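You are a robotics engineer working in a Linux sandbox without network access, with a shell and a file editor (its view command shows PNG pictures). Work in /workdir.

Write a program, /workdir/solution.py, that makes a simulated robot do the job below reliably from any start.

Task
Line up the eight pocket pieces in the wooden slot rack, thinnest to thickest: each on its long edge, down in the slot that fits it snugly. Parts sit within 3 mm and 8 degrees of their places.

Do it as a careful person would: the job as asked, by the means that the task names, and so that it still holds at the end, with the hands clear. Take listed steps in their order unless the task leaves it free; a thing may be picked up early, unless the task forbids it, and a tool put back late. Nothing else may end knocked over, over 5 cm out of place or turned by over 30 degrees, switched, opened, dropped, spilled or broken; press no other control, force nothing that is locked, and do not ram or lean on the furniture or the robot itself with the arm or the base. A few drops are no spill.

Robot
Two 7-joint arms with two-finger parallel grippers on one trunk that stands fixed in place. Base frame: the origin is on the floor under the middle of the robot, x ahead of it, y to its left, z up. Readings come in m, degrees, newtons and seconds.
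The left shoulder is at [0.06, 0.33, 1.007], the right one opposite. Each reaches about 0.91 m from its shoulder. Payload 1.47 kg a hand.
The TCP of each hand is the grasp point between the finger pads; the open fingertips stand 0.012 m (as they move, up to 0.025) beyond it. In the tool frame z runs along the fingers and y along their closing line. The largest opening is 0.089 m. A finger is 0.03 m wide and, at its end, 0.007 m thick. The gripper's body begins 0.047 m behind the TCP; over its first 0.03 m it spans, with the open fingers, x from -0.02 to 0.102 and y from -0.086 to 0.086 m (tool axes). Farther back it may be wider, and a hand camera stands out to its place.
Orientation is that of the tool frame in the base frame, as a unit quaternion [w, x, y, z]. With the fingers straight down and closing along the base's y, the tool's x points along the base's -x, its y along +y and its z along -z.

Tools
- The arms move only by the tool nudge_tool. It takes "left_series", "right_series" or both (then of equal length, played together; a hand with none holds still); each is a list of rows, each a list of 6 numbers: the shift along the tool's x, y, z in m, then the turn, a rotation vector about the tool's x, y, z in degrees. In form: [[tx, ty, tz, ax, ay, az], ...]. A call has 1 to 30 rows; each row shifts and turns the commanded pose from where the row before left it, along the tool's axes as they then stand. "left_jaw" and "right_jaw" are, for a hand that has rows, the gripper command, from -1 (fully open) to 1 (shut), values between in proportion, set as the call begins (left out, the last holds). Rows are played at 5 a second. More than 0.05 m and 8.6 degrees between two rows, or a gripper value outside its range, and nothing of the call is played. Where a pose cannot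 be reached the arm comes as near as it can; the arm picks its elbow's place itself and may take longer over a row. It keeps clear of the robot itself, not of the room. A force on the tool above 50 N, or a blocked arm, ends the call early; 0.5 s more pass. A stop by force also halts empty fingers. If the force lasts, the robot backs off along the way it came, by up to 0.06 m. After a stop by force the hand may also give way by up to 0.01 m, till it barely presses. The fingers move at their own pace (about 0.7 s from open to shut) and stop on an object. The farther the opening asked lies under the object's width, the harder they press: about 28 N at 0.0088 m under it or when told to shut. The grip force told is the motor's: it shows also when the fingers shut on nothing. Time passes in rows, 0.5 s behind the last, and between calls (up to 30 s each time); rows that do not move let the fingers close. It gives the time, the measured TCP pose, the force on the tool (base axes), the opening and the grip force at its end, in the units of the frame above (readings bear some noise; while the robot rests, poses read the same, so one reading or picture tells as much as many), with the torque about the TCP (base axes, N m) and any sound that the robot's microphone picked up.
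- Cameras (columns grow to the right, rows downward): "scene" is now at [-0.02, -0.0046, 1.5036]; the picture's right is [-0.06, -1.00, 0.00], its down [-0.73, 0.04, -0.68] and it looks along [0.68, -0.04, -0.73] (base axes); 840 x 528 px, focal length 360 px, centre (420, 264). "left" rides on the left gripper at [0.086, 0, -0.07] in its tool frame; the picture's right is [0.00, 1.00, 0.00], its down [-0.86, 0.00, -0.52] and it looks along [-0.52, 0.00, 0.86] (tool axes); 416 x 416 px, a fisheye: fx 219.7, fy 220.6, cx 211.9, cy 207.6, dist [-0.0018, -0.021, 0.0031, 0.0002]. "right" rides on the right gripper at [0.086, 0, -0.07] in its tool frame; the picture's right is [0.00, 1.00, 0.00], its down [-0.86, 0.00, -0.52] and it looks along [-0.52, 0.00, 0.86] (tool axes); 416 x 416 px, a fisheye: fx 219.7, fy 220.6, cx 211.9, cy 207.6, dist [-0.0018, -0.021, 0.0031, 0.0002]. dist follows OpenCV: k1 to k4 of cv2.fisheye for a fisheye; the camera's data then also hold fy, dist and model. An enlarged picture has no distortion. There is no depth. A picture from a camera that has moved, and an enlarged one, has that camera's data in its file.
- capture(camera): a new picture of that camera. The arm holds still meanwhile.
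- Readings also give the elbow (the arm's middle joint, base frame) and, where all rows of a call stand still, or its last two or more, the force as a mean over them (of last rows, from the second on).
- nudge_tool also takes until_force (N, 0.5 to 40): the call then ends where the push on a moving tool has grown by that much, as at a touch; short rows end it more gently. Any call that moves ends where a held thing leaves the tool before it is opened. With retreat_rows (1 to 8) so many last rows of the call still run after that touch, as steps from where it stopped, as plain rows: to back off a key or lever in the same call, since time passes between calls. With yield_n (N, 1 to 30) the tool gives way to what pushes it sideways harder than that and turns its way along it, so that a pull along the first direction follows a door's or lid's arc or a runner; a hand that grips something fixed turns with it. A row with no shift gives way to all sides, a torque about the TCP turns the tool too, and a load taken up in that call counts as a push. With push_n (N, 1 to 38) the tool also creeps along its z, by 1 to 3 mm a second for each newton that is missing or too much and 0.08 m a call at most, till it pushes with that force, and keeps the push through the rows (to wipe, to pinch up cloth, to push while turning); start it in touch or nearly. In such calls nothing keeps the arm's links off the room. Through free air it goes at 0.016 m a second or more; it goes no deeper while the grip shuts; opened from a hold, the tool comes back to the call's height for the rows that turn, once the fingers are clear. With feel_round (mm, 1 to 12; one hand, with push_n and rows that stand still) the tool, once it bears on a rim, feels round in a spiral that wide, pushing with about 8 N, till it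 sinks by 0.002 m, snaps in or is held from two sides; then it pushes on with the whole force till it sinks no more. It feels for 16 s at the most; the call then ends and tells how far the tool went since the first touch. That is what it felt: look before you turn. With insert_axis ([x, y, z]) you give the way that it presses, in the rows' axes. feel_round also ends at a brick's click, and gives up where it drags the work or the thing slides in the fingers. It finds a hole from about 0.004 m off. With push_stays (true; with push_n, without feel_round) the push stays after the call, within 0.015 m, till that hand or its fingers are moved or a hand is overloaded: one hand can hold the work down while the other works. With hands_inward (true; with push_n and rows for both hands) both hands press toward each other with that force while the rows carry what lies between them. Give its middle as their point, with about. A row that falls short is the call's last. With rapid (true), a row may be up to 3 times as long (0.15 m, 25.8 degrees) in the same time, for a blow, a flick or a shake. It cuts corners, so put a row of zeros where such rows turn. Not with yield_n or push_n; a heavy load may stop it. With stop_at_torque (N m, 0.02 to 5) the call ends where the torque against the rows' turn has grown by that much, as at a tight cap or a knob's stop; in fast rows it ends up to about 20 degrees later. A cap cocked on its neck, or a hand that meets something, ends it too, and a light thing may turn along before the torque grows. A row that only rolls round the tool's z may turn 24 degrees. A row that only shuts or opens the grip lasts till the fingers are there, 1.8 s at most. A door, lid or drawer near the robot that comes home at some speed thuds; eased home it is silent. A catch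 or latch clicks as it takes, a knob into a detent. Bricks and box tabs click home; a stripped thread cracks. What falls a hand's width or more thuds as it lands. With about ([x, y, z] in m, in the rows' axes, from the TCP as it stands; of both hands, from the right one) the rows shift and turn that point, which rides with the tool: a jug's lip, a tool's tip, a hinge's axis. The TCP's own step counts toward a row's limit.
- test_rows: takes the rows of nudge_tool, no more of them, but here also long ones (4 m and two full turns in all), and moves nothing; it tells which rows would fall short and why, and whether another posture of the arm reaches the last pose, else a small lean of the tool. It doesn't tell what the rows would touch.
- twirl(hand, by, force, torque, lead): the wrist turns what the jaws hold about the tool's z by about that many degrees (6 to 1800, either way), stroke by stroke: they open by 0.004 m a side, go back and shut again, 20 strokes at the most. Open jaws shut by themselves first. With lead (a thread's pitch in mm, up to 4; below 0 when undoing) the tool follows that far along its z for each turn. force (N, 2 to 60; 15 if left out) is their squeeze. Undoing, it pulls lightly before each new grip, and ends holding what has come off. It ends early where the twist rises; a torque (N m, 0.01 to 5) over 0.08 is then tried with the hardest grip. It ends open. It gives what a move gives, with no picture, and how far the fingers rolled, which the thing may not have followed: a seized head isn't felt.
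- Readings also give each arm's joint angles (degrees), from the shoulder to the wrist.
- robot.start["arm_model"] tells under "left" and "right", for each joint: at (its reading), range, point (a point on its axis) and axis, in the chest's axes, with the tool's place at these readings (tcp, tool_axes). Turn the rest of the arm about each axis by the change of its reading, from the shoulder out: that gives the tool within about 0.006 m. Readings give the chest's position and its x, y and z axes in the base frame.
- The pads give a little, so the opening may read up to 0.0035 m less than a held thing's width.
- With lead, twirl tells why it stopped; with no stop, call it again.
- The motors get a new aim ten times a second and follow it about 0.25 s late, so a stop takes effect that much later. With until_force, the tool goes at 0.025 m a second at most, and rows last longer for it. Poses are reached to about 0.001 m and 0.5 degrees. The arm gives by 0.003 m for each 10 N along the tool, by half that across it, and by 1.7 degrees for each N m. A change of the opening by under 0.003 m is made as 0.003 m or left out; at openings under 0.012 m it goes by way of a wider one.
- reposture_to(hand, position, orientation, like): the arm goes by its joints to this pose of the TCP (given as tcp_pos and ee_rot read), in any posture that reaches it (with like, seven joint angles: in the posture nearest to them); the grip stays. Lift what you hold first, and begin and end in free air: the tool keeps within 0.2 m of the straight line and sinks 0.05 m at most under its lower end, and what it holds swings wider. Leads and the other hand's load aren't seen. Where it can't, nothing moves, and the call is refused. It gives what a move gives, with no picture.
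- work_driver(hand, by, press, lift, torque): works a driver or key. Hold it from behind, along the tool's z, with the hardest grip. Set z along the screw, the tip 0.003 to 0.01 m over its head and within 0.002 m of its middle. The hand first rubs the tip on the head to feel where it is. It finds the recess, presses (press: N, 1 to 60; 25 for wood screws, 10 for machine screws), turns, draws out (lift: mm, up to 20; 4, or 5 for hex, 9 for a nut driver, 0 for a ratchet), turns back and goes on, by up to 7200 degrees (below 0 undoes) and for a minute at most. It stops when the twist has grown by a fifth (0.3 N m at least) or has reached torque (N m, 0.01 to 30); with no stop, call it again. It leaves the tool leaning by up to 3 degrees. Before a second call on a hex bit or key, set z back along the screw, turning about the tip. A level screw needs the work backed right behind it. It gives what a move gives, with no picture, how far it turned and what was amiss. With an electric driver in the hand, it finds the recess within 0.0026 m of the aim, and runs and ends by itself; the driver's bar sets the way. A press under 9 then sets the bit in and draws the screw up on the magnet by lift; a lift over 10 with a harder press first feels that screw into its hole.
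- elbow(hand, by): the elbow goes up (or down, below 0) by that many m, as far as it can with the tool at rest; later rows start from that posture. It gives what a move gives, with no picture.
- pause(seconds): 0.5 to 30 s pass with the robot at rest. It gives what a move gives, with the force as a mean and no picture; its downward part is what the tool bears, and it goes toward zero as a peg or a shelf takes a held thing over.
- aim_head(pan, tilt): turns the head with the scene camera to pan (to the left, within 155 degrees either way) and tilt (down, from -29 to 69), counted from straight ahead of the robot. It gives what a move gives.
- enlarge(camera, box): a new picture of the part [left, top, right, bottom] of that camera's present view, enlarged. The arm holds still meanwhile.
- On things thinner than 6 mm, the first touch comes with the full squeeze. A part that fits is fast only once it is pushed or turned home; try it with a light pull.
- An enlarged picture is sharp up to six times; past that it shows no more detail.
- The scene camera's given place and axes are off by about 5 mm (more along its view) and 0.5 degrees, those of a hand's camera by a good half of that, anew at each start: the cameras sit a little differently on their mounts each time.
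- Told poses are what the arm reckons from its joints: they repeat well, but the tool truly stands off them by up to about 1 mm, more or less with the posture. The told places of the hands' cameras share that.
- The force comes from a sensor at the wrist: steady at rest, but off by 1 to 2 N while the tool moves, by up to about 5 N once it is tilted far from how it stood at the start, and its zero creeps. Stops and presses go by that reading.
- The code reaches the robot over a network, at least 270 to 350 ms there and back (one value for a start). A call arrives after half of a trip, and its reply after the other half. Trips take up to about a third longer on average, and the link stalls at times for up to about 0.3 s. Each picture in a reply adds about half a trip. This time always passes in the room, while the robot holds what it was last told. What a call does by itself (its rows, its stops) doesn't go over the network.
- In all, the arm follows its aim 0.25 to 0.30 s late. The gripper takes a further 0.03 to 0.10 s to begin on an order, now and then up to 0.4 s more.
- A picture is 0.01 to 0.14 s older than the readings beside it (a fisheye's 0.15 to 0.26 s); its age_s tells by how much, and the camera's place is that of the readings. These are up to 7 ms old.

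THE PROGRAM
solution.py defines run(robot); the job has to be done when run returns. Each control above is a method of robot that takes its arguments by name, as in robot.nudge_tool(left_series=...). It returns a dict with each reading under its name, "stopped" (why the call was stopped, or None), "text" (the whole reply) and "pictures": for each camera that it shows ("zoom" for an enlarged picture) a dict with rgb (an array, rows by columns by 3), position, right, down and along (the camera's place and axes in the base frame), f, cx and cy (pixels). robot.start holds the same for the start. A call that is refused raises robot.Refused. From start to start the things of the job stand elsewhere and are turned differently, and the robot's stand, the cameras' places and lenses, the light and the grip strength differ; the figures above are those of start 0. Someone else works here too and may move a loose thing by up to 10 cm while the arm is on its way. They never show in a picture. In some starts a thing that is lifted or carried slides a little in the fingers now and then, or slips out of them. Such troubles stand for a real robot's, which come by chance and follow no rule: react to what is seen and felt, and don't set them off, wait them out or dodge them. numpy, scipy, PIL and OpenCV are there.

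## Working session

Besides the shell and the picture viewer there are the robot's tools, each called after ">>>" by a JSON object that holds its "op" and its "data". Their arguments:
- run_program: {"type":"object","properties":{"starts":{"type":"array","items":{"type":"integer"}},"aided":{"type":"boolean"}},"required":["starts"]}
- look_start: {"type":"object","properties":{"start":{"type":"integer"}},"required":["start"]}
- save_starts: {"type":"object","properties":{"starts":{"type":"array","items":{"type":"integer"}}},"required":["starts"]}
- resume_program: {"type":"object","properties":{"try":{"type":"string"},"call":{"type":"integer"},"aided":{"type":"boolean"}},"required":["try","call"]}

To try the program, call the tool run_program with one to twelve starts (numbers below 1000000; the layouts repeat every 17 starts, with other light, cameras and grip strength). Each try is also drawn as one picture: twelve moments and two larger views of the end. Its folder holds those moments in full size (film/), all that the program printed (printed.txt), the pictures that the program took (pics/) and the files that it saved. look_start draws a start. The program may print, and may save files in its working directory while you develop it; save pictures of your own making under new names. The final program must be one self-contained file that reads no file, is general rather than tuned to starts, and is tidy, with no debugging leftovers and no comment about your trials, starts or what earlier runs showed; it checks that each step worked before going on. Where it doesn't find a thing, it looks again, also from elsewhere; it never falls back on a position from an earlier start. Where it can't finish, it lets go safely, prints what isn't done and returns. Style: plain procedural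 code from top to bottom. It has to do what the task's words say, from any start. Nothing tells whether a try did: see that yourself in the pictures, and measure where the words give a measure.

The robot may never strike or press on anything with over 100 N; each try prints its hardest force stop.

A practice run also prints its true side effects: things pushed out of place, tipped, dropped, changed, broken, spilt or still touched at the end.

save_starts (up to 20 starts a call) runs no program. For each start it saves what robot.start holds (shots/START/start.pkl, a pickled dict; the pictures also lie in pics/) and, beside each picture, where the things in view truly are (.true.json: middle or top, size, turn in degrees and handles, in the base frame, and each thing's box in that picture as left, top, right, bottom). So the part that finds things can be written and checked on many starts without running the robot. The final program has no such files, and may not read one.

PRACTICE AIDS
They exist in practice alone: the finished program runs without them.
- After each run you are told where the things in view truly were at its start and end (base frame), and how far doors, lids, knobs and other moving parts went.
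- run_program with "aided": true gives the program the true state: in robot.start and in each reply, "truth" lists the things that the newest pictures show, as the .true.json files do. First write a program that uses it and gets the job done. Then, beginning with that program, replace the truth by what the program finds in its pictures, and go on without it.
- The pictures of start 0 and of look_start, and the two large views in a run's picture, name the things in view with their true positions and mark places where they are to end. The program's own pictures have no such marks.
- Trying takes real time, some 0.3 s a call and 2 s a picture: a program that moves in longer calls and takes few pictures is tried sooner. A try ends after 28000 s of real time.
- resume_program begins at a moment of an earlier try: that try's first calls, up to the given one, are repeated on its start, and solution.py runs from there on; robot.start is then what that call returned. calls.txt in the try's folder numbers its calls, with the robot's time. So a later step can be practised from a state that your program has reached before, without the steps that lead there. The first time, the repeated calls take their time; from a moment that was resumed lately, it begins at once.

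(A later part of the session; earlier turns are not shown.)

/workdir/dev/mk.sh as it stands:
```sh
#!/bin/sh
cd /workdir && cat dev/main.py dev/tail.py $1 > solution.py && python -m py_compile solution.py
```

```bash
cd /workdir; sed -n 420,860p dev/main.py
```

```text
    patches = lines[:, :, None] + spread[:, None] * tangents[:, None, None]
    colours, inside = colours_at(view, project(view, patches))
    slope = gaussian_filter1d(colours[..., :2].mean((2, 3)), 2.5, axis=1, order=1)
    row, peak = np.arange(len(points)), slope[:, 1:-1].argmax(1) + 1
    before, top, after = slope[row, peak - 1], slope[row, peak], slope[row, peak + 1]
    shift = steps[peak] + 0.0001 * np.clip(0.5 * (before - after) / (before - 2 * top + after - 1e-9), -1, 1)
    return points + shift[:, None] * normals - view["place"], inside.all((1, 2)), top


def miss(eye, rays, points, tangents):
    """By how many mm the rays pass the edges."""
    across = np.cross(rays, tangents)
    return 1000 * ((points - eye) * across).sum(1) / np.linalg.norm(across, axis=1)


def calibrate(job, hand):
    """How the hand's camera sits on its mount, from where it sees the open fingertips; gives its offset."""
    gap = job["now"][hand + "_finger_gap"]
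    points, normals = [], []
    for side in (-1, 1):
        points += [[FINGER_HALF, side * (gap / 2 + FINGER_THICK), z] for z in (-0.002, 0.001, 0.004)]
        points += [[FINGER_HALF, side * (gap / 2 + FINGER_THICK - 0.0027), tip_length(OPENING)]] * 2
        normals += [[0, side, 0]] * 3 + [[0, 0, 1]] * 2
    points, normals = np.array(points), np.array(normals, float)
    tangents = np.cross([1, 0, 0], normals)
    place, axes = tool_pose(job, hand)
    view = hand_look(job, hand, place + lattice([0.015], [-0.062, 0.062], [0.005]) @ axes.T)

    def mount(x):
        return CAMERA_AT + CAMERA_AXES @ x[:3] / 1000, CAMERA_AXES @ turn(x[3:])

    def misses(x):
        return miss(mount(x)[0], rays @ mount(x)[1].T, points, tangents)

    # The fit begins at the shift that best puts the outline between the dark fingers and what lies behind them.
    span = np.arange(-10, 10.5)
    shifts, astride = lattice(span, span, 1.5 * span), points + np.multiply.outer([-0.001, 0.001], normals)
    view["place"], view["axes"] = mount(np.zeros(6))
    shades = colours_at(view, project(view, astride - (shifts @ CAMERA_AXES.T / 1000)[:, None, None]))[0].mean(-1)
    x = np.r_[shifts[np.tanh((shades[:, 1] - shades[:, 0]) / 50).sum(1).argmax()], 0, 0, 0]
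    for reach in (0.002, 0.0015, 0.001):
        view["place"], view["axes"] = mount(x)
        rays = find_edges(view, points, normals, tangents, reach)[0] @ view["axes"]
        x = adjust(misses, 1, x, [0.02, 0.02, 0.02, 0.3, 0.3, 0.15], 400 * reach)
    note("calib", hand, x, "%.2f" % np.abs(misses(x)).max())
    return x


# ---------------------------------------------------------------- finding the boards and the rack

def find_boards(views):
    grid, colours, seen = plan_view(views, np.r_[WORK_MIDDLE[:2], BOARD_Z], WORK_HALF, 0.004)
    felt = seen & (distance_to(colours, [FELT]) < 1.6)

    def pattern(offsets, heading):
        out = (np.abs(offsets @ level_axes(heading)[:2, :2]) - BOARD_HALF[:2] + 0.006).max(-1)
        inner, outer = (out < 0) & (out > -0.016), (out > 0) & (out < 0.012)
        return [inner / inner.sum() - outer / outer.sum()]

    matches = [scan(grid, [felt], pattern, range(-44, 45, 2), 0.15, side * grid[..., 1] > 0) for side in (1, -1)]
    note("boards", [(round(float(s), 2), p[:2], h) for s, p, h in matches])
    return [(place - UP * BOARD_HALF[2], level_axes(heading), BOARD_HALF) for score, place, heading in matches
            if score > 0.25]


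def find_rack(views, middle, half, seated):
    """The best match of the row of slots, with the colours of the pieces already in them."""
    grid, colours, seen = plan_view(views, np.r_[middle[:2], RACK_Z], half, 0.002)
    around = background(colours, 0.002)
    odd = np.minimum(np.linalg.norm(np.log((colours + 10) / (around + 10)), axis=2) / 0.6, 1)
    layers = [np.where(seen, odd, 0.4)]
    for piece in seated:
        top = np.r_[middle[:2], RACK_Z + HEIGHT[piece] - SLOT_DEPTH - 0.005]
        layers.append(likeness(plan_view(views, top, half, 0.002)[1], piece, around) * seen)

    def pattern(offsets, heading):
        x, y = np.moveaxis(offsets @ level_axes(heading)[:2, :2], -1, 0)
        beside = np.abs(x[..., None] - SLOT_AT) - THICK / 2
        slots = (beside < 0) & (np.abs(y) < LENGTH / 2)[..., None]
        walls = (np.abs(x) < 0.160) & (np.abs(y) < 0.037) & ((beside.min(-1) > 0.002) | (np.abs(y) > 0.032))
        return [slots.any(-1) / slots.sum() - walls / walls.sum()] + \
               [slots[..., piece] / slots[..., piece].sum() / 8 for piece in seated]

    score, place, heading = scan(grid, layers, pattern, np.r_[36:145:2, 216:325:2], 0.170)
    note("find_rack %.2f" % score, place[:2] * 1000, heading)
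    return score, (place, level_axes(heading))


def hidden(view, points, boxes):
    """Which points one of the boxes hides from the camera."""
    covered = np.zeros(len(points), bool)
    for middle, axes, half in boxes:
        eye, rays = (view["place"] - middle) @ axes, (points - view["place"]) @ axes + 1e-12
        ends = np.stack([(-half - 0.002 - eye) / rays, (half + 0.002 - eye) / rays])
        enter, leave = ends.min(0).max(1), ends.max(0).min(1)
        covered |= (enter < leave) & (enter < 1) & (leave > 0)
    return covered


def fit_rack(view, rack, boxes, springs):
    """Fit the rims of the slots that the boxes leave in view; gives the rack's pose and the share that fits.

    The rack lies on the table, or with one end on a board. The springs hold its height, heading and tilt."""
    points, normals = [], []
    for middle, half in zip(SLOT_AT, (THICK + SLOT_PLAY) / 2):
        for side in (-1, 1):
            points += [[middle + side * half, y, 0] for y in np.linspace(-0.027, 0.027, 13)]
            points += [[middle + share * half, side * SLOT_LENGTH / 2, 0] for share in (-0.5, 0, 0.5)]
            normals += [[side, 0, 0]] * 13 + [[0, side, 0]] * 3
    points, normals = np.array(points), np.array(normals, float)
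    tangents = np.cross(UP, normals)
    shown = ~hidden(view, rack[0] + points @ rack[1].T, boxes)

    def posed(x):
        axes = level_axes(x[3]) @ rack[1] @ turn([0, x[4], 0])
        return np.r_[rack[0][:2], RACK_Z + RACK_HALF[0] * abs(axes[2, 0])] + x[:3] / 1000, axes

    def misses(x):
        origin, axes = posed(x)
        return miss(view["place"], rays, origin + points @ axes.T, tangents @ axes.T)

    x = np.zeros(5)
    for reach in (0.006, 0.003, 0.0015, 0.001):
        origin, axes = posed(x)
        rays, inside, sharp = find_edges(view, origin + points @ axes.T, normals @ axes.T, tangents @ axes.T, reach)
        clear = shown & inside & (sharp > 0.8)
        x = adjust(misses, clear, x, [0.01, 0.01, *springs], 150 * reach)
    pixel = 1000 * (view["place"][2] - RACK_Z) / view["f"]
    fits, ends = clear & (np.abs(misses(x)) < max(0.6, pixel)), normals[:, 1] != 0
    share = np.mean([fits[part].sum() / max(3, (shown & inside)[part].sum()) for part in (ends, ~ends)])
    note("fit_rack %.2f" % share, x, fits[ends].sum(), (shown & inside)[ends].sum(), fits[~ends].sum(), (shown & inside)[~ends].sum())
    return posed(x), share


# ---------------------------------------------------------------- finding the pieces

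def shape_of(piece, sunk=0.0):
    """Points round a piece, without the part that is sunk in a slot."""
    arc, radius = np.radians([0, 22, 45, 68, 90]), ROUNDING[piece]
    quarter = np.stack([LENGTH / 2 - radius + radius * np.cos(arc), np.full(5, THICK[piece] / 2 - 0.0002),
                        HEIGHT[piece] / 2 - radius + radius * np.sin(arc)], 1)
    points = (quarter * lattice([-1, 1], [-1, 1], [-1, 1])[:, None]).reshape(-1, 3)
    return np.maximum(points, [-1, -1, sunk - HEIGHT[piece] / 2])


def match_piece(view, piece, near, half, step, floors):
    """The best (score, pose) of the piece's outline near a point, standing and lying, for each floor."""
    def pattern(offsets, heading):
        points = at_height(view, near, floor + tall / 2) + shape_of(piece) @ (level_axes(heading) @ roll).T
        ring = cv2.convexHull((at_height(view, points, near[2]) - near)[:, :2].astype(np.float32))[:, 0]
        sides = np.roll(ring, -1, 0) - ring
        normals = sides[:, ::-1] * [1, -1] / (np.linalg.norm(sides, axis=1, keepdims=True) + 1e-9)
        depths = offsets @ normals.T - (ring * normals).sum(1)
        out, facing = depths.max(-1), normals[depths.argmax(-1)]
        inner, outer, rim = (out < 0) & (out > -0.005), (out > 0.001) & (out < 0.006), np.abs(out) < step
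        return [inner / inner.sum() - outer / outer.sum(), rim * (2 * facing[..., 0] ** 2 - 1) / rim.sum(),
                rim * 2 * facing.prod(-1) / rim.sum()]

    grid, colours, seen = plan_view([view], near, [half + 0.04] * 2, step / 3)
    logs = cv2.GaussianBlur(np.log(colours + 10), (0, 0), 0.7)
    dx, dy = (cv2.Sobel(logs, -1, *order, scale=1 / 8) for order in ((0, 1), (1, 0)))
    xx, yy, xy = (dx * dx).sum(2), (dy * dy).sum(2), (dx * dy).sum(2)
    layers = [likeness(colours, piece, background(colours, step / 3)),
              2 * (xx - yy) / (xx + yy + 0.02), 4 * xy / (xx + yy + 0.02)]
    layers, grid = [cv2.blur(layer * seen, (3, 3))[1::3, 1::3] for layer in layers], grid[1::3, 1::3]
    allowed, matches = np.abs(grid - near).max(-1) < half, []
    for floor in floors:
        for roll, tall in ((np.eye(3), HEIGHT[piece]), (turn([90, 0, 0]), THICK[piece])):
            score, place, heading = scan(grid, layers, pattern, range(0, 180, 6), 0.054, allowed)
            matches.append((score, (at_height(view, place, floor + tall / 2), level_axes(heading) @ roll)))
    return matches


def across_outline(view, points, steps):
    """Points spread on a convex thing's outline, its normals in the picture, and the colours at steps (mm) outward."""
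    pixels = project(view, points)
    ring = cv2.convexHull(pixels.astype(np.float32), returnPoints=False)[:, 0]
    ring = np.r_[ring, ring[0]]
    sides = np.diff(pixels[ring], axis=0)
    run = np.r_[0, np.cumsum(np.linalg.norm(sides, axis=1))]
    stops = (np.arange(80) + 0.5) / 80 * run[-1]
    side = np.searchsorted(run, stops) - 1
    share = ((stops - run[side]) / np.diff(run)[side])[:, None]
    rim = (1 - share) * points[ring[side]] + share * points[ring[side + 1]]
    tangents = sides[side] / np.diff(run)[side, None]
    normals = tangents[:, ::-1] * [1, -1]
    per_mm = view["f"] / np.linalg.norm(points.mean(0) - view["place"]) / 1000
    lines = steps[:, None, None] * normals[:, None, None] + np.linspace(-0.8, 0.8, 5)[:, None] * tangents[:, None, None]
    return rim, normals / per_mm, colours_at(view, project(view, rim)[:, None, None] + per_mm * lines)[0].mean(2)


def evenly(rim):
    """Weights for points on a piece's outline, so that its ends count as much as its long sides."""
    ends = np.abs(rim[:, 0]) > LENGTH / 2 - 0.006
    return 1 + np.where(ends, (~ends).sum(), ends.sum())


def fit_piece(view, piece, pose, sunk=0.0):
    """Fit the piece's outline to a view, keeping its height.

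    Gives its pose, the share of the outline that fits, how its colour stands out, and how much higher it seems."""
    shape, crosswise = shape_of(piece, sunk), np.cross(UP @ pose[1], [1, 0, 0])

    def posed(x):
        return pose[0] + x[:3] / 1000, level_axes(x[5]) @ pose[1] @ turn([x[3], 0, 0] + x[4] * crosswise)

    def misses(x):
        middle, axes = posed(x)
        return (project(view, middle + own @ axes.T) * normals).sum(1) - found

    x = np.zeros(6)
    around = np.median(across_outline(view, pose[0] + shape @ pose[1].T, np.array([4, 6, 8]))[2], axis=(0, 1))
    for reach in (5, 3, 2, 1.5):
        (middle, axes), steps = posed(x), np.arange(-reach, reach + 0.05, 0.1)
        rim, normals, colours = across_outline(view, middle + shape @ axes.T, steps)
        slope = 10 * np.linalg.norm(gaussian_filter1d(np.log(colours + 10), 2.5, axis=1, order=1), axis=2)
        beyond = np.pad(likeness(colours, piece, around), ((0, 0), (0, 8)), mode="edge")[:, 8:]
        peak = (np.minimum(slope, 1 + slope / 10) * (1 - 0.6 * beyond) * np.exp(-0.5 * (steps / reach) ** 2)).argmax(1)
        own, found = (rim - middle) @ axes, (project(view, rim) * normals).sum(1) + steps[peak]
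        trust = np.minimum(slope[np.arange(len(rim)), peak] / 0.45, 1) ** 2
        x = adjust(misses, trust, x, [0.02, 0.02, 0.5, 0.15, 0.7, 0.02], 0.4 * reach)
    share = np.average(trust * (np.abs(misses(x)) < 0.8), weights=evenly(own))

    # The lower part of a shiny piece mirrors the ground, so its colour counts less.
    middle, axes = posed(x)
    rim, _, colours = across_outline(view, middle + shape @ axes.T, np.array([-3, -1.5, 1.5, 3]))
    weights = evenly((rim - middle) @ axes) * (rim[:, 2] - rim[:, 2].min() + 0.005)
    contrast = np.average(likeness(colours, piece, around) @ [0.5, 0.5, -0.5, -0.5], weights=weights)
    return dict(pose=(at_height(view, middle, pose[0][2]), axes), share=share, contrast=contrast, higher=x[2] / 1000)


def convincing(fit, piece):
    """Black hardly stands out from shadows, so the loupe is told by its outline alone."""
    return fit["share"] + fit["contrast"] > 0.8 and (fit["contrast"] > 0.15 or np.max(COLOURS[piece]) < 40)


def try_pose(job, views, piece, pose, sunk):
    """Fit the piece to each view from this pose; gives how well the views bear it out, and the last fit.

    Glare can wash a colour out in one view, so a clear outline takes the best contrast of all views."""
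    fits = [fit_piece(view, piece, pose, sunk) for view in views]
    if fits[-1]["share"] > 0.7:
        fits[-1]["contrast"] = max(fit["contrast"] for fit in fits)
    place, axes = fits[-1]["pose"]
    afloat = abs(place[2] - np.abs(axes[2]) @ piece_box(piece, pose)[2] + sunk - ground(job, place)) > 0.005
    score = np.mean([fit["share"] + 0.3 * fit["contrast"] - 20 * abs(fit["higher"]) for fit in fits])
    score -= 0.1 * afloat + 30 * min(np.linalg.norm(fits[0]["pose"][0] - place), 0.005)
    score -= 0.15 * job["misread"][piece].count(lies_flat(pose)) + 0.3 * (not convincing(fits[-1], piece))
    return score - (0.05 if len(views) > 1 else 0.2) * lies_flat(pose), fits[-1], sunk


def measure_piece(job, views, piece, near):
    """The piece's pose in the last view of a hand's camera, or None. An earlier view helps to tell its height.

    It may stand or lie on any ground near by, or stand in a slot."""
    floors = np.unique(ground(job, near + lattice([-0.025, 0, 0.025], [-0.025, 0, 0.025])))
    guesses = [(pose, 0.0) for _, pose in match_piece(views[-1], piece, near, 0.035, 0.0015, floors)]
    for slot in set(PIECES[piece:]) - set(job["seated"]):
        pose = raised(slot_pose(job["rack"], slot), HEIGHT[piece] / 2 - SLOT_DEPTH)
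        if np.linalg.norm(pose[0] - near) < 0.03:
            guesses.append((pose, SLOT_DEPTH))
    results = [try_pose(job, views, piece, pose, sunk) for pose, sunk in guesses]
    best_place, best_axes = max(results, key=lambda result: result[0])[1]["pose"]
    for (place, axes), sunk in guesses:
        pose = at_height(views[-1], best_place, place[2]), level_axes(heading_of(best_axes) - heading_of(axes)) @ axes
        if not sunk or np.linalg.norm(pose[0] - place) < 0.009:
            results.append(try_pose(job, views, piece, pose, sunk))
    _, fit, sunk = max(results, key=lambda result: result[0])
    for shift in (-0.007, 0.007):
        place, axes = fit["pose"]
        results.append(try_pose(job, views, piece, (place + shift * level_axes(heading_of(axes))[:, 0], axes), sunk))
    fit = max(results, key=lambda result: result[0])[1]
    note("  measure", piece, len(views), "%.2f %.2f %.1f" % (fit["share"], fit["contrast"], fit["higher"] * 1000), fit["pose"][0] * 1000, "flat" if lies_flat(fit["pose"]) else "up", "%.0f" % heading_of(fit["pose"][1]))

    # Where no piece is to be expected there are other things, so only a very clear outline counts.
    place = fit["pose"][0]
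    expected = on_rack(job, place) or (np.linalg.norm((job["likely"] - place)[:, :2], axis=1) < 0.008).any()
    believed = convincing(fit, piece) and (expected or fit["share"] > 0.92)
    return fit["pose"] if believed and from_seated(job, place) > 0.014 else None


def is_seated(view, rack, piece, tolerance=0.003):
    seat = seat_pose(rack, piece)
    fit = fit_piece(view, piece, seat, SLOT_DEPTH)
    note("  seated?", piece, "%.2f %.2f %.1f" % (fit["share"], fit["contrast"], fit["higher"] * 1000), seat[1].T @ (fit["pose"][0] - seat[0]) * 1000, turn_between(seat[1], fit["pose"][1]))
    return convincing(fit, piece) and np.linalg.norm(fit["pose"][0] - seat[0]) < tolerance and fit["higher"] < 0.0055


def sightings(job, views, piece, grid, colours, likely):
    """(score, piece, pose) for the places on the table that look most like the piece, and where a hand last met it."""
    def bar(offsets, shape):
        heading, width = shape
        out = (np.abs(offsets @ level_axes(heading)[:2, :2]) - [LENGTH / 2 - 0.004, width / 2]).max(-1)
        inner, outer = out < 0, (out > 0.004) & (out < 0.015)
        return [inner / inner.sum() - outer / outer.sum()]

    like = cv2.medianBlur(np.float32(likeness(colours, piece, background(colours, 0.002)) * likely ** 2), 3)
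    blobs = sweep(grid, [like], bar, product(range(0, 180, 15), (THICK[piece], HEIGHT[piece])), 0.05).max(0)
    found = [(2.5, job["last"][piece])] if piece in job["last"] else []
    for _ in range(6):
        peak = np.unravel_index(np.where(likely > 0, blobs, -1).argmax(), blobs.shape)
        spot, view = grid[peak], best_view(views, grid[peak])
        blobs[np.linalg.norm(grid - spot, axis=-1) < 0.035] = -1
        score, (place, axes) = max(match_piece(view, piece, spot, 0.024, 0.002, [TABLE_Z]), key=lambda match: match[0])
        for floor in (RACK_Z, BOARD_Z, TABLE_Z):
            pose = at_height(view, place, place[2] + floor - TABLE_Z), axes
            if ground(job, pose[0]) > floor - 0.004:
                break
        found.append((score + likely[peak] - 0.4 * (from_seated(job, pose[0]) < 0.022), pose))
    note("  sight", piece, *["%.2f" % f[0] + str((f[1][0][:2] * 1000).round().astype(int)) for f in sorted(found, key=lambda f: -f[0])[:3]])
    return [(score - 0.6 * sum(np.linalg.norm(pose[0] - place) < 0.03 for place in job["not_at"][piece]), piece, pose)
            for score, pose in found]


def share_out(found):
    """Give each piece one of its sightings, no two the same place, so that the scores add up highest."""
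    places, scores, poses = [], np.zeros((len(NAMES), len(found))), {}
    for score, piece, pose in sorted(found, key=lambda sighting: -sighting[0]):
        at = next((k for k, place in enumerate(places) if np.linalg.norm(place - pose[0]) < 0.022), len(places))
        if at == len(places):
            places.append(pose[0])
        if (piece, at) not in poses:
            scores[piece, at], poses[piece, at] = score, pose
    pairs = zip(*linear_sum_assignment(scores, maximize=True))
    return {int(piece): poses[piece, at] for piece, at in pairs if (piece, at) in poses}


def changed_places(job, views):
    """From 0 to 1: where the head camera's views differ from its first ones, in patches large enough for a piece."""
    firsts = [dict(first, place=view["place"]) for first, view in zip(job.setdefault("first_views", views), views)]
    now, first = (plan_view(these, WORK_MIDDLE, WORK_HALF, 0.002)[1] for these in (views, firsts))
    changed = np.abs(cv2.GaussianBlur(np.log((now + 25) / (first + 25)), (0, 0), 1.5)).max(-1) > 0.17
    patches = cv2.connectedComponents(np.uint8(changed))[1]
    share = cv2.blur(np.float32(changed & (np.bincount(patches.ravel())[patches] > 100)), (13, 13))
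    return np.minimum(share / 0.25, 1) * (share > 0.07)


def survey(job, from_above):
    """Find the boards, the rack and all pieces. Tells whether the rack was seen."""
    for hand in SIDE:
        park(job, hand)
    head = looks_from_head(job)
    job["boards"] = max(find_boards(head), job["boards"], key=len)
    head = balanced(job, "scene", head)
    views = looks_from_above(job) if from_above else head
    job["boards"] = max(job["boards"], find_boards(views) if from_above else [], key=len)
    score, rack = find_rack(head, WORK_MIDDLE, WORK_HALF, job["seated"])
    if score < 0.25 and from_above:
        score, rack = find_rack(views, WORK_MIDDLE, WORK_HALF, job["seated"])
    if score < 0.25:
        return False

    # A piece that no longer shows in its slot counts as loose again.
    view, before = best_view(head, rack[0]), job["rack"] or rack
    if not (job["rack_measured"] and alike(rack, before, 0.008)):
        job["rack"], job["rack_measured"] = rack, False
    for piece in list(job["seated"]):
        if not (is_seated(view, rack, piece, 0.007) or is_seated(view, before, piece, 0.007)):
            job["seated"].remove(piece)
            job["last"][piece] = seat_pose(job["rack"], piece)

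    # Loose pieces are looked for on the boards and where something has changed; from above, also round about.
    grid, colours, seen = plan_view(views, WORK_MIDDLE, WORK_HALF, 0.002)
    likely = changed_places(job, head)
    if from_above:
        likely[over(rack_box(rack), grid, 0.06)] = 1
    for board in job["boards"]:
        likely = np.max([likely, over(board, grid, 0.005), 0.3 * from_above * over(board, grid, 0.06)], axis=0)
    job["likely"] = grid[likely > 0.7]
    for piece in job["seated"]:
        middle, axes, half = piece_box(piece, seat_pose(rack, piece))
        seen &= ~hidden(views[0], grid.reshape(-1, 3), [(middle, axes, half + 0.002)]).reshape(seen.shape)
    job["loose"] = share_out([sighting for piece in PIECES if piece not in job["seated"]
                              for sighting in sightings(job, views, piece, grid, colours, likely * seen)])
    note("SURVEY", from_above, "seated", job["seated"], {k: ((p[0] * 1000).round().astype(int).tolist(), "flat" if lies_flat(p) else "up") for k, p in sorted(job["loose"].items())})
    return True


def measure_rack(job, hand, boxes=()):
    """Find the rack in the whole view of a hand's camera. Tells whether it was seen."""
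    view = hand_look(job, hand)
    score, rack = find_rack([view], job["rack"][0], (0.18, 0.30), job["seated"])
    rack, share = fit_rack(view, rack, [*other_pieces(job, None), *boxes], [0.3, 0.1, 2])
    seen = share > 0.4 or score > 0.8
    if seen:
        job["rack"], job["rack_measured"] = rack, True
    return seen


def look_at_rack(job, hand):
    """Measure the rack from above, and set the head camera right by it. Tells whether that is done."""
    from_head, (mouth, axes) = job["rack"], slot_pose(job["rack"], 4)
    park(job, OTHER[hand])
    travel(job, hand, (mouth + axes @ [-0.07, 0.03 * SIDE[hand], 0.13], tool_axes(axes, 20)), OPENING)
    if not measure_rack(job, hand):
        return False

    # A large shift may mean that the rack has just been moved, so it has to show twice.
    shift = (job["rack"][0] - from_head[0]) * [1, 1, 0]
    note("shift", shift * 1000, turn_between(from_head[1], job["rack"][1]))
    if not alike(from_head, job["rack"], 0.03) and np.linalg.norm(shift - job["doubted_shift"]) > 0.006:
        job["rack_measured"], job["doubted_shift"] = False, shift
        return False
    job["scene_shift"], job["doubted_shift"] = job["scene_shift"] + shift, np.zeros(3)
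    job["boards"] = [(middle + shift, axes, half) for middle, axes, half in job["boards"]]
    job["loose"] = {piece: (place + shift, axes) for piece, (place, axes) in job["loose"].items()}
    return True


def calibrate_over_table(job, hand):
    """Calibrate a hand's camera with the fingertips before different backgrounds, till two results agree."""
    park(job, OTHER[hand])
    (mouth, axes), offsets, pairs = slot_pose(job["rack"], 4), [], []
    for x, y in ((0.08, 0.03), (0.10, 0.05), (0.07, 0.08), (0.09, 0.0), (-0.08, 0.05)):
        travel(job, hand, (mouth + axes @ [x, y * SIDE[hand], 0.12], tool_axes(axes, 40)), OPENING)
        offsets.append(calibrate(job, hand))
        pairs = [(np.linalg.norm((a - b) * [1, 1, 1, 2, 2, 2]), (a + b) / 2) for a, b in combinations(offsets, 2)]
        if any(difference < 0.4 for difference, _ in pairs):
            break
    job["offset"][hand] = min(pairs, key=lambda pair: pair[0])[1]


# ---------------------------------------------------------------- choosing what to do

def finger_points(hold, foot):
    """Points round the room that the fingers take up as they come down and close."""
    place, axes = hold_pose(hold, foot)
    inner, tip = (hold["width"] + hold["spare"]) / 2, tip_length(hold["width"])
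    across = np.outer([-1, 1], [hold["width"] / 2 - 0.002, inner, inner + FINGER_THICK + 0.002]).ravel()
    return place + lattice(np.linspace(-1, 1, 5) * (FINGER_HALF + 0.002), across, [tip, tip - 0.02]) @ axes.T


def can_insert(job, piece, hold):
    return not hold["low"] and not hold["aside"] and reaches(hold, slot_pose(job["rack"], piece))


def can_hand_over(hold):
    return hold["flat"] and hold["width"] == LENGTH and not hold["aside"] and not hold["lean"]


def unpromising(hold, failed):
```

```bash
cd /workdir; sed -n 860,1291p dev/main.py; cat dev/tail.py
```

```text
def unpromising(hold, failed):
    """How much a hold that failed speaks against another."""
    same = [hold[key] == failed[key] for key in ("width", "hand", "aside")]
    return 1.1 * same[0] + 0.6 * all(same)


def choose_hold(job, piece, pose, hands=tuple(SIDE)):
    """The best way to take a piece: (cost, hold, pose of its foot), or None where no hand reaches it."""
    flat = lies_flat(pose)
    tall, broad = tallness(piece, flat), tallness(piece, not flat)
    boxes, best = other_pieces(job, piece), (np.inf,)
    for aside, spare, quarter, hand, lean in product((0, -0.011, 0.011), (0.016, 0.008), range(4), hands, LEANS):
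        heading, by_ends = (heading_of(pose[1]) + 90 * quarter + 180) % 360 - 180, quarter % 2 == 1
        foot = pose[0] - UP * tall / 2, level_axes(heading)
        hold = dict(hand=hand, lean=lean, width=LENGTH if by_ends else broad, low=flat or by_ends, flat=flat,
                    aside=aside, spare=spare)
        cost = lean / 100 + abs(heading) / 200 - SIDE[hand] * pose[0][1] + 0.3 * (aside != 0) + 0.3 * (spare < 0.016)
        cost += 2 * (not (can_insert(job, piece, hold) or can_hand_over(hold)))
        cost += sum(unpromising(hold, failed) for failed in job["failed"][piece])
        if cost < best[0] and abs(heading) < 100 and reaches(hold, foot):
            points = finger_points(hold, foot)
            blocked = (points[:, 2] + 0.003 < ground(job, points, boxes)).sum()
            best = min(best, (cost + 3 * min(blocked, 1) + blocked / 4, hold, foot), key=lambda choice: choice[0])
    return best if best[0] < np.inf else None


def next_piece(job, last_hand):
    """Pieces astray on the rack come first, those that need a second hold last. A hand keeps working while it can."""
    astray = {piece for piece, pose in job["loose"].items() if on_rack(job, pose[0])}
    ranks = []
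    for piece, pose in job["loose"].items():
        choice, (mouth, axes) = choose_hold(job, piece, pose), slot_pose(job["rack"], piece)
        slot = mouth + lattice([-0.025, 0, 0.025], [-THICK[piece] / 2, THICK[piece] / 2]) @ axes.T
        covered = any(over(piece_box(other, job["loose"][other]), slot, 0.005).any() for other in astray - {piece})
        if choice:
            hand = choice[1]["hand"]
            ranks.append((job["tries"][piece] // 3 + 2 * covered, piece not in astray, choice[1]["flat"],
                          not can_insert(job, piece, choice[1]), hand != last_hand, SIDE[hand] * mouth[1], piece, hand))
    return min(ranks)[-2:] if ranks else (None, None)


def inside_work_area(job, points):
    """How far each point lies within the area that the boards and the rack span."""
    corners = np.concatenate([middle + lattice([-1, 1], [-1, 1]) * half @ axes.T
                              for middle, axes, half in [*job["boards"], rack_box(job["rack"])]])
    hull = cv2.convexHull(np.float32(corners[:, :2]))
    return np.array([cv2.pointPolygonTest(hull, point[:2].tolist(), True) for point in points])


def way_clear(job, piece):
    """A short shift that takes a piece over free ground to where it is easier to grip."""
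    place, axes = job["loose"][piece]
    outline, boxes = place + shape_of(piece) @ axes.T, other_pieces(job, piece)

    def cost(shift):
        path = outline + shift * np.linspace(0.25, 1, 4)[:, None, None]
        in_way = (ground(job, path, boxes) > outline[:, 2].min() + 0.004).mean()
        outside = max(0, 0.03 - inside_work_area(job, [place + shift])[0])
        return (choose_hold(job, piece, (place + shift, axes)) or [9])[0] + 30 * in_way + 300 * outside

    return min((0.035 * level_axes(heading)[:, 0] for heading in range(0, 360, 20)), key=cost)


def free_spot(job, piece, hold):
    """A pose on the boards or the table between them to set a held piece down for its next hold, or None."""
    spots = WORK_MIDDLE + lattice(np.arange(-0.2, 0.2, 0.01), np.arange(-0.5, 0.5, 0.01))
    spots = spots[inside_work_area(job, spots) > 0.035]
    boxes, outline, options = other_pieces(job, piece), lattice(np.linspace(-1, 1, 7), np.linspace(-1, 1, 7)), []
    floors, room = ground(job, spots, boxes), np.array([0.050 if hold["low"] else 0.034, 0.032, 0])
    for heading in range(-60, 61, 30):
        axes = level_axes((heading + 90 * (hold["width"] == LENGTH) + 90) % 180 - 90)
        uneven = sum(weight * (ground(job, spots[:, None] + outline * half @ axes.T, boxes) != floors[:, None]).any(1)
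                     for weight, half in ((8, [0.034, 0.02, 0]), (2, room), (1, room + 0.01)))
        for spot, floor, cost in zip(spots, floors, uneven):
            if floor < RACK_Z - 0.01 and cost < 8:
                cost += np.linalg.norm(spot - job["aim"][hold["hand"]][0]) + abs(heading) / 300
                options.append((cost, (np.r_[spot[:2], floor], level_axes(heading)), axes))
    later = [face_hold(hand, piece, lean) for hand in SIDE for lean in LEANS]
    later = [then for then in later if (then["lean"] == 0 if hold["flat"] else can_insert(job, piece, then))]
    best = np.inf, None
    for cost, foot, axes in sorted(options, key=lambda option: option[0])[::3]:
        if cost < best[0] and reaches(hold, foot):
            stretches = [stretch(then["hand"], hold_pose(then, (foot[0], axes))) for then in later]
            cost += 25 * max(0, min(stretches, default=0) - 0.54)
            best = min(best, (cost, foot), key=lambda option: option[0])
    note("  spot", best[0], best[1] and best[1][0] * 1000, best[1] and heading_of(best[1][1]))
    return best[1]


# ---------------------------------------------------------------- handling a piece

def surroundings(place):
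    return place + lattice([-0.06, 0.06], [-0.06, 0.06])


def side_look(hand, piece, place, side):
    """The tool's pose for a look at a piece from one side."""
    axes = outward_axes(hand, place)
    hold, foot = face_hold(hand, piece, 20), (place + axes @ [0, 0.045 * side, 0.075], axes)
    return hold_pose(hold if reaches(hold, foot) else face_hold(hand, piece, 40), foot)


def locate(job, hand, piece):
    """Measure a loose piece from one side, or else the other, then from above. Gives the hold and its foot, or None."""
    place, sides, views = job["loose"][piece][0], [-SIDE[hand]], []
    look = side_look(hand, piece, place, SIDE[hand])
    for _ in range(5):
        travel(job, hand, look, OPENING)
        views = views[-1:] + [hand_look(job, hand, surroundings(place))]
        pose = measure_piece(job, views, piece, place)
        if pose is None and sides:
            look, views = side_look(hand, piece, place, sides.pop()), []
            continue
        if pose is None:
            job["not_at"][piece].append(place)
            return None
        steady = len(views) > 1 and np.linalg.norm(pose[0] - place) < 0.012
        job["loose"][piece], job["last"][piece], place = pose, pose, pose[0]
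        choice = choose_hold(job, piece, pose, [hand])
        if choice is None or steady:
            note("  hold", piece, choice and ("%.2f" % choice[0], choice[1], "%.0f" % heading_of(choice[2][1])))
            return choice and choice[1:]
        look = raised(hold_pose(*choice[1:]), CARRY_Z - min(choice[2][0][2], BOARD_Z))
    return None


def learn_from_gap(job, piece, hold):
    """A wrong finger gap tells that this is another piece, or that the piece does not stand or lie as it seemed to."""
    others = [other for other in job["loose"] if other != piece and holding(job, face_hold(hold["hand"], other, 0))]
    if others:
        job["last"][others[0]] = job["last"].pop(piece)
    elif loaded(job, hold["hand"]):
        job["misread"][piece].append(hold["flat"])


def close_on(job, piece, hold, foot):
    """Come down round the piece from the carrying height and shut the fingers. Tells whether they got there."""
    hand, gap, goal = hold["hand"], hold["width"] + hold["spare"], hold_pose(hold, foot)
    above = raised(goal, max(0.04, CARRY_Z - foot[0][2]))
    if not move(job, hand, [above], gap=gap) and not travel(job, hand, above):
        return False
    down = move(job, hand, [raised(goal, -0.012 if hold["low"] else 0)], step=0.005, until_force=5)
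    short = tool_pose(job, hand)[0][2] - goal[0][2]
    if not down and short < (tallness(piece, hold["flat"]) / 2 if hold["low"] else 0.004):
        down = lift(job, hand, 0.001 + tip_length(hold["width"]) - tip_length(gap))
    if down:
        grip(job, hand, 0)
    note("  pick", piece, down, "%.1f" % (short * 1000), job["now"][hand + "_finger_gap"], job["now"][hand + "_contact_force"])
    return down


def pick(job, piece, hold, foot):
    """Take the piece and lift it to the carrying height. Tells whether it is held."""
    hand = hold["hand"]
    if close_on(job, piece, hold, foot) and not holding(job, hold):
        job["not_at"][piece].append(foot[0])
        learn_from_gap(job, piece, hold)
        grip(job, hand, hold["width"] + hold["spare"])
    place, axes = raised(hold_pose(hold, foot), max(0.04, CARRY_Z - foot[0][2]))
    move(job, hand, [(np.r_[job["aim"][hand][0][:2], place[2]], axes)], step=0.02)
    return loaded(job, hand) and holding(job, hold)


def touch_top(job, hand, piece, pose, along=0.0):
    """Lower the edge of the shut fingertips onto a piece, so far along it from its middle.

    Gives how much higher the top is there than at this pose, or infinity."""
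    axes = level_axes((heading_of(pose[1]) + 90) % 180 - 90)
    top = pose[0] + axes @ [along, 0, tallness(piece, lies_flat(pose)) / 2], axes
    for lean in LEANS[2:]:
        aside = FINGER_HALF * np.cos(np.radians(lean)) - 0.012 * np.sin(np.radians(lean))
        hold = dict(face_hold(hand, piece, lean), width=0, low=True, aside=aside)
        if reaches(hold, top):
            break
    touch = hold_pose(hold, top)
    if not travel(job, hand, raised(touch, 0.018), gap=0):
        return np.inf
    move(job, hand, [raised(touch, -0.008)], step=0.005, until_force=5)
    note("  touch", piece, lean, "%.1f" % ((tool_pose(job, hand)[0][2] - touch[0][2]) * 1000), bool(job["now"]["stopped"]))
    return tool_pose(job, hand)[0][2] - touch[0][2] if job["now"]["stopped"] else np.inf


def drag_clear(job, hand, piece):
    """Press lightly with the shut fingers on a piece that cannot be gripped where it is, and drag it aside."""
    (place, axes), shift = job["loose"][piece], way_clear(job, piece)
    if touch_top(job, hand, piece, (place, axes)) < 0.02:
        pressed = raised(job["aim"][hand], -0.002)
        move(job, hand, [pressed, (pressed[0] + shift, pressed[1])], step=0.005, until_force=20)
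        note("  DRAG", piece, shift * 1000, job["now"][hand + "_contact_force"], job["now"]["stopped"])
        job["last"][piece] = place + shift, axes
    lift(job, hand, 0.06)


def carry(job, hold, foot):
    """Take the held piece to the carrying height above a pose. Tells whether it got there, still held."""
    pose = hold_pose(hold, (np.r_[foot[0][:2], CARRY_Z], foot[1]))
    return travel(job, hold["hand"], pose, step=0.03) and holding(job, hold)


def hand_over(job, piece, hold):
    """Pass a lying piece, held by its ends, to the other hand, which takes it by its faces. Gives the hold then."""
    giver, taker = hold["hand"], OTHER[hold["hand"]]
    middle = np.array([min(job["rack"][0][0], 0.66), 0, 0.875])
    given = level_axes(90 * SIDE[giver]) @ turn([0, 45, 0])
    taken = turn([45 * SIDE[giver], 0, 0])
    new_hold = face_hold(taker, piece, 0)
    foot = middle - taken[:, 2] * HEIGHT[piece] / 2
    give, take = hold_pose(hold, (middle - given[:, 2] * THICK[piece] / 2, given)), hold_pose(new_hold, (foot, taken))
    ready = take[0] - 0.05 * take[1][:, 2], take[1]
    if not (travel(job, giver, give, step=0.03) and travel(job, taker, ready, THICK[piece] + 0.02)):
        return hold
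    if holding(job, hold) and move(job, taker, [take], step=0.005, until_force=6):
        grip(job, taker, 0)
    note("  pass", job["now"][giver + "_finger_gap"], job["now"][taker + "_finger_gap"], job["now"][taker + "_contact_force"], job["now"]["stopped"])
    if not holding(job, new_hold):
        if loaded(job, taker):
            job["misread"][piece].append(True)
        grip(job, taker, THICK[piece] + 0.02)
        move(job, taker, [ready], step=0.02)
        return hold
    grip(job, giver, OPENING)
    move(job, giver, [(give[0] - 0.06 * give[1][:, 2], give[1])], step=0.02)
    return new_hold


def held_boxes(job, piece, hold, foot):
    """The boxes of the fingers and of the piece between them."""
    place, axes = tool_pose(job, hold["hand"])
    return [(place - 0.03 * axes[:, 2], axes, np.array([0.018, THICK[piece] / 2 + 0.012, 0.055])),
            piece_box(piece, (np.r_[foot[0][:2], CARRY_Z + HEIGHT[piece] / 2], foot[1]))]


def aim_at_slot(job, piece, hold):
    """Measure the slot from just above it, following the rack if it has been moved. Tells whether it is known."""
    hand = hold["hand"]
    for _ in range(4):
        mouth, axes = slot_pose(job["rack"], piece)
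        foot = mouth - (0.025 + 0.00035 * hold["lean"]) * axes[:, 0], axes
        if not (can_insert(job, piece, hold) and carry(job, hold, foot)):
            return False
        view = hand_look(job, hand, mouth + lattice([-0.06, 0.05], [-0.055, 0.055]) @ axes.T)
        boxes = other_pieces(job, piece) + held_boxes(job, piece, hold, foot)
        rack, share = fit_rack(view, job["rack"], boxes, [1, 1, 20])
        if share > 0.6:
            job["rack"] = rack
            return True
        lift(job, hand, 0.05)
        measure_rack(job, hand, held_boxes(job, piece, hold, foot)[:1])
    return False


def insert(job, piece, hold):
    """Lower the held piece to the bottom of its slot. Tells whether it went in."""
    hand, (mouth, axes) = hold["hand"], slot_pose(job["rack"], piece)
    entry, bottom = (hold_pose(hold, (mouth + depth * axes[:, 2], axes)) for depth in (0.008, -SLOT_DEPTH))
    move(job, hand, [raised(entry, 0.024), entry], step=0.015)
    for _ in range(3):
        place, tool = tool_pose(job, hand)
        off = axes.T @ (place - entry[0] + 0.03 * (tool[:, 2] - entry[1][:, 2]))
        note("  mouth", off * 1000, turn_between(entry[1], tool))
        if abs(off[1]) < 0.0004 and np.linalg.norm(turn_between(entry[1], tool)) < 0.6:
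            break
        job["aim"][hand] = place, tool
        move(job, hand, [entry])

    def short():
        return tool_pose(job, hand)[0][2] - bottom[0][2]

    def on_rim():
        return holding(job, hold) and 0.007 < short() < SLOT_DEPTH + 0.010

    if holding(job, hold):
        move(job, hand, [raised(bottom, -0.010)], step=0.003, until_force=6)
    note("  down", axes.T @ (tool_pose(job, hand)[0] - bottom[0]) * 1000, job["now"][hand + "_contact_force"])
    if on_rim():
        move(job, hand, [raised(bottom, -0.010)], step=0.003, until_force=10)
        note("  down", axes.T @ (tool_pose(job, hand)[0] - bottom[0]) * 1000, job["now"][hand + "_contact_force"])
    if on_rim():
        job["now"] = job["robot"].nudge_tool(**{hand + "_series": [[0] * 6]}, push_n=10, feel_round=4,
                                             insert_axis=(-bottom[1].T @ axes[:, 2]).tolist())
        job["aim"][hand] = tool_pose(job, hand)
        note("  FEEL", axes.T @ (tool_pose(job, hand)[0] - bottom[0]) * 1000, job["now"]["stopped"])
        if not job["now"]["stopped"]:
            move(job, hand, [raised(job["aim"][hand], -0.006)], step=0.002, until_force=2)
            note("  down", axes.T @ (tool_pose(job, hand)[0] - bottom[0]) * 1000, job["now"][hand + "_contact_force"])
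    return holding(job, hold) and -0.007 < short() < 0.0085


def let_go(job, hand):
    grip(job, hand, job["now"][hand + "_finger_gap"] + 0.012)
    lift(job, hand, 0.06)


def release(job, hand):
    """If the hand holds anything, lower it till it rests and let go of it."""
    if loaded(job, hand):
        place, axes = job["aim"][hand]
        move(job, hand, [(np.r_[place[:2], TABLE_Z], axes)], step=0.004, until_force=4)
        note("  set down", tool_pose(job, hand)[0] * 1000, job["now"][hand + "_contact_force"])
        let_go(job, hand)


def set_down(job, piece, hold, foot):
    """Put the held piece down at a free spot, or else where it came from."""
    foot = free_spot(job, piece, hold) or foot
    if carry(job, hold, foot):
        roll = [90 * hold["flat"], 0, 0]
        axes = foot[1] @ level_axes(90 * (hold["width"] == LENGTH)) @ turn(roll)
        job["last"][piece] = raised((foot[0], axes), tallness(piece, hold["flat"]) / 2)
    release(job, hold["hand"])


def looks_seated(job, hand, piece):
    return is_seated(hand_look(job, hand, surroundings(seat_pose(job["rack"], piece)[0])), job["rack"], piece)


def feels_seated(job, hand, piece, slack=0.0):
    """Whether the piece's top is level and about as high as it should be, and so not propped on the slot's end.

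    The slack allows for a rack that rocks under the touch."""
    heights = [touch_top(job, hand, piece, seat_pose(job["rack"], piece), along) for along in (0.014, -0.014)]
    lift(job, hand, 0.04)
    return -0.003 - slack < min(heights) and max(heights) < 0.0055 + slack and np.ptp(heights) < 0.0015 + slack


def already_seated(job, hand, piece):
    """Check a piece that was found at its slot: by sight, by the finger gap that it stands upright, and by touch."""
    mouth, axes = slot_pose(job["rack"], piece)
    foot, holds = (mouth - SLOT_DEPTH * UP, axes), [face_hold(hand, piece, lean) for lean in LEANS]
    hold = next((hold for hold in holds if reaches(hold, foot)), holds[-1])
    travel(job, hand, raised(hold_pose(hold, foot), 0.06), OPENING)
    if not looks_seated(job, hand, piece):
        return False
    upright = close_on(job, piece, hold, foot) and holding(job, hold)
    let_go(job, hand)
    return upright and feels_seated(job, hand, piece)


def place_piece(job, hand, piece):
    """Bring a loose piece into its slot, or else a step nearer to that. Tells whether it is seated."""
    at_slot = np.linalg.norm(job["loose"][piece][0] - seat_pose(job["rack"], piece)[0]) < 0.03
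    if at_slot and already_seated(job, hand, piece):
        del job["loose"][piece]
        return True
    found = locate(job, hand, piece)
    if found is None:
        return False
    hold, foot = found
    astray = on_rack(job, foot[0])
    if len(job["failed"][piece]) >= (4 if astray else 2):
        job["failed"][piece] = []
        drag_clear(job, hand, piece)
        return False
    if not pick(job, piece, hold, foot):
        job["failed"][piece].append(hold)
        return False
    job["failed"][piece], job["not_at"][piece] = [], []
    del job["loose"][piece], job["last"][piece]
    if can_hand_over(hold) and not astray:
        hold = hand_over(job, piece, hold)
        hand = hold["hand"]
        park(job, OTHER[hand])
    for _ in range(2):
        if not aim_at_slot(job, piece, hold):
            break
        if insert(job, piece, hold):
            let_go(job, hand)
            job["last"][piece] = seat_pose(job["rack"], piece)
            return looks_seated(job, hand, piece) and feels_seated(job, hand, piece, slack=0.0026)
        lift(job, hand, 0.02)
    if loaded(job, hand):
        set_down(job, piece, hold, foot)
    return False


# ---------------------------------------------------------------- the job

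def place_pieces(job, hand):
    """Seat the surveyed pieces one after another, till all are in or one goes amiss."""
    for side in (OTHER[hand], hand):
        if not job["offset"][side].any():
            calibrate_over_table(job, side)
    if not (job["rack_measured"] or look_at_rack(job, hand)):
        return
    piece, hand = next_piece(job, hand)
    while piece is not None:
        note("PIECE", piece, hand, "t=%.0f" % job["now"]["clock"])
        park(job, OTHER[hand])
        job["tries"][piece] += 1
        if not place_piece(job, hand, piece):
            return
        job["seated"].append(piece)
        piece, hand = next_piece(job, hand)


def run(robot):
    job = dict(
        robot=robot, now=robot.start,
        # The cameras and their corrections.
        lens={hand: as_view(robot.start["pictures"][hand]) for hand in SIDE},
        offset={hand: np.zeros(6) for hand in SIDE}, scene_shift=np.zeros(3), doubted_shift=np.zeros(3),
        gains={camera: np.ones(3) for camera in ("scene", *SIDE)},
        # Where things are, where a hand last met each piece, and the places where one is to be expected.
        boards=[], rack=None, rack_measured=False, seated=[], loose={}, last={}, likely=None,
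        # For each piece: the attempts, the holds that failed, where it was not, and wrong guesses at how it lies.
        tries=[0 for _ in PIECES], failed=[[] for _ in PIECES], not_at=[[] for _ in PIECES],
        misread=[[] for _ in PIECES])
    job["aim"] = {hand: tool_pose(job, hand) for hand in SIDE}
    robot.aim_head(pan=0, tilt=48)
    job["lens"]["scene"] = as_view(robot.capture(camera="scene")["pictures"]["scene"])

    # Each round begins with a survey. After rounds that gained nothing, it is made from elsewhere.
    most, idle = 0, 0
    while idle < 18:
        try:
            if survey(job, from_above=idle % 4 == 3):
                if len(job["seated"]) == len(PIECES):
                    break
                place_pieces(job, "right" if idle % 2 else "left")
        except robot.Refused as reason:
            print("A move was refused:", reason)
        for hand in SIDE:
            release(job, hand)
        if len(job["seated"]) == most == len(PIECES):
            break
        idle = 0 if len(job["seated"]) > most else idle + 1
        most = max(most, len(job["seated"]))

    for hand in SIDE:
        park(job, hand)
    missing = [name for piece, name in enumerate(NAMES) if piece not in job["seated"]]
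    print("Not in its slot: " + ", ".join(missing) if missing else "All eight pieces stand in their slots.")

import pickle as _pk
np.set_printoptions(precision=2, suppress=True, linewidth=250)
_LOG, _TXT = [], open("notes.txt", "w")
def note(*a):
    print(f"[{len(_LOG)}]", *a, file=_TXT, flush=True)
class _Proxy:
    def __init__(s, r): s.r, s.start, s.Refused = r, r.start, r.Refused
    def __getattr__(s, n):
        f = getattr(s.r, n)
        def call(**k):
            out = f(**k)
            _LOG.append(dict(call=n, args=k, out={a: b for a, b in out.items() if a not in ("pictures", "arm_model")}, pics=list(out.get("pictures", {}))))
            extra = [l for l in out["text"].split("\n") if not l.startswith(("left_", "right_", "chest", "head", "clock", "taken", "stopped in row")) and "allow a turn" not in l and "f, cx" not in l]
            if extra and n != "test_rows": note("   TEXT", n, extra)
            return out
        return call
_run = run
def run(robot):
    try: _run(_Proxy(robot))
    finally: _pk.dump(_LOG, open("log.pkl", "wb"))
```

```bash
cd /workdir; python - <<'E'
p='dev/main.py'
s=open(p).read()
old='''    job["loose"] = {piece: (place + shift, axes) for piece, (place, axes) in job["loose"].items()}
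    return True
'''
new='''    job["loose"] = {piece: (place + shift, axes) for piece, (place, axes) in job["loose"].items()}
    job["likely"] = job["likely"] + shift
    return True
'''
assert s.count(old)==1
open(p,'w').write(s.replace(old,new))
E
cp dev/main.py dev/main_v9.py; sh dev/mk.sh; cat dev/b.sh; ls runs | tail -20
```

```text
#!/bin/sh
python /workdir/dev/brief.py "$@" | grep -v "^\[[0-9]*\][0-9] [a-z]* t=[0-9]*$" | sed 's/\]\([0-9]\) \([lr]\)[a-z]* t=[0-9]* m([^)]*) m([^)]*) h([^)]*) p([^)]*) DROP/]\1 DROP/' | grep -v "^\[[0-9]*\][0-9] DROP S[0-9]$"
027_start7
028_start1
028_start12
028_start3
028_start7
029_start142
029_start143
029_start144
029_start145
029_start146
029_start147
029_start148
029_start149
029_start150
029_start151
029_start152
029_start153
030_start145
030_start149
030_start153
```

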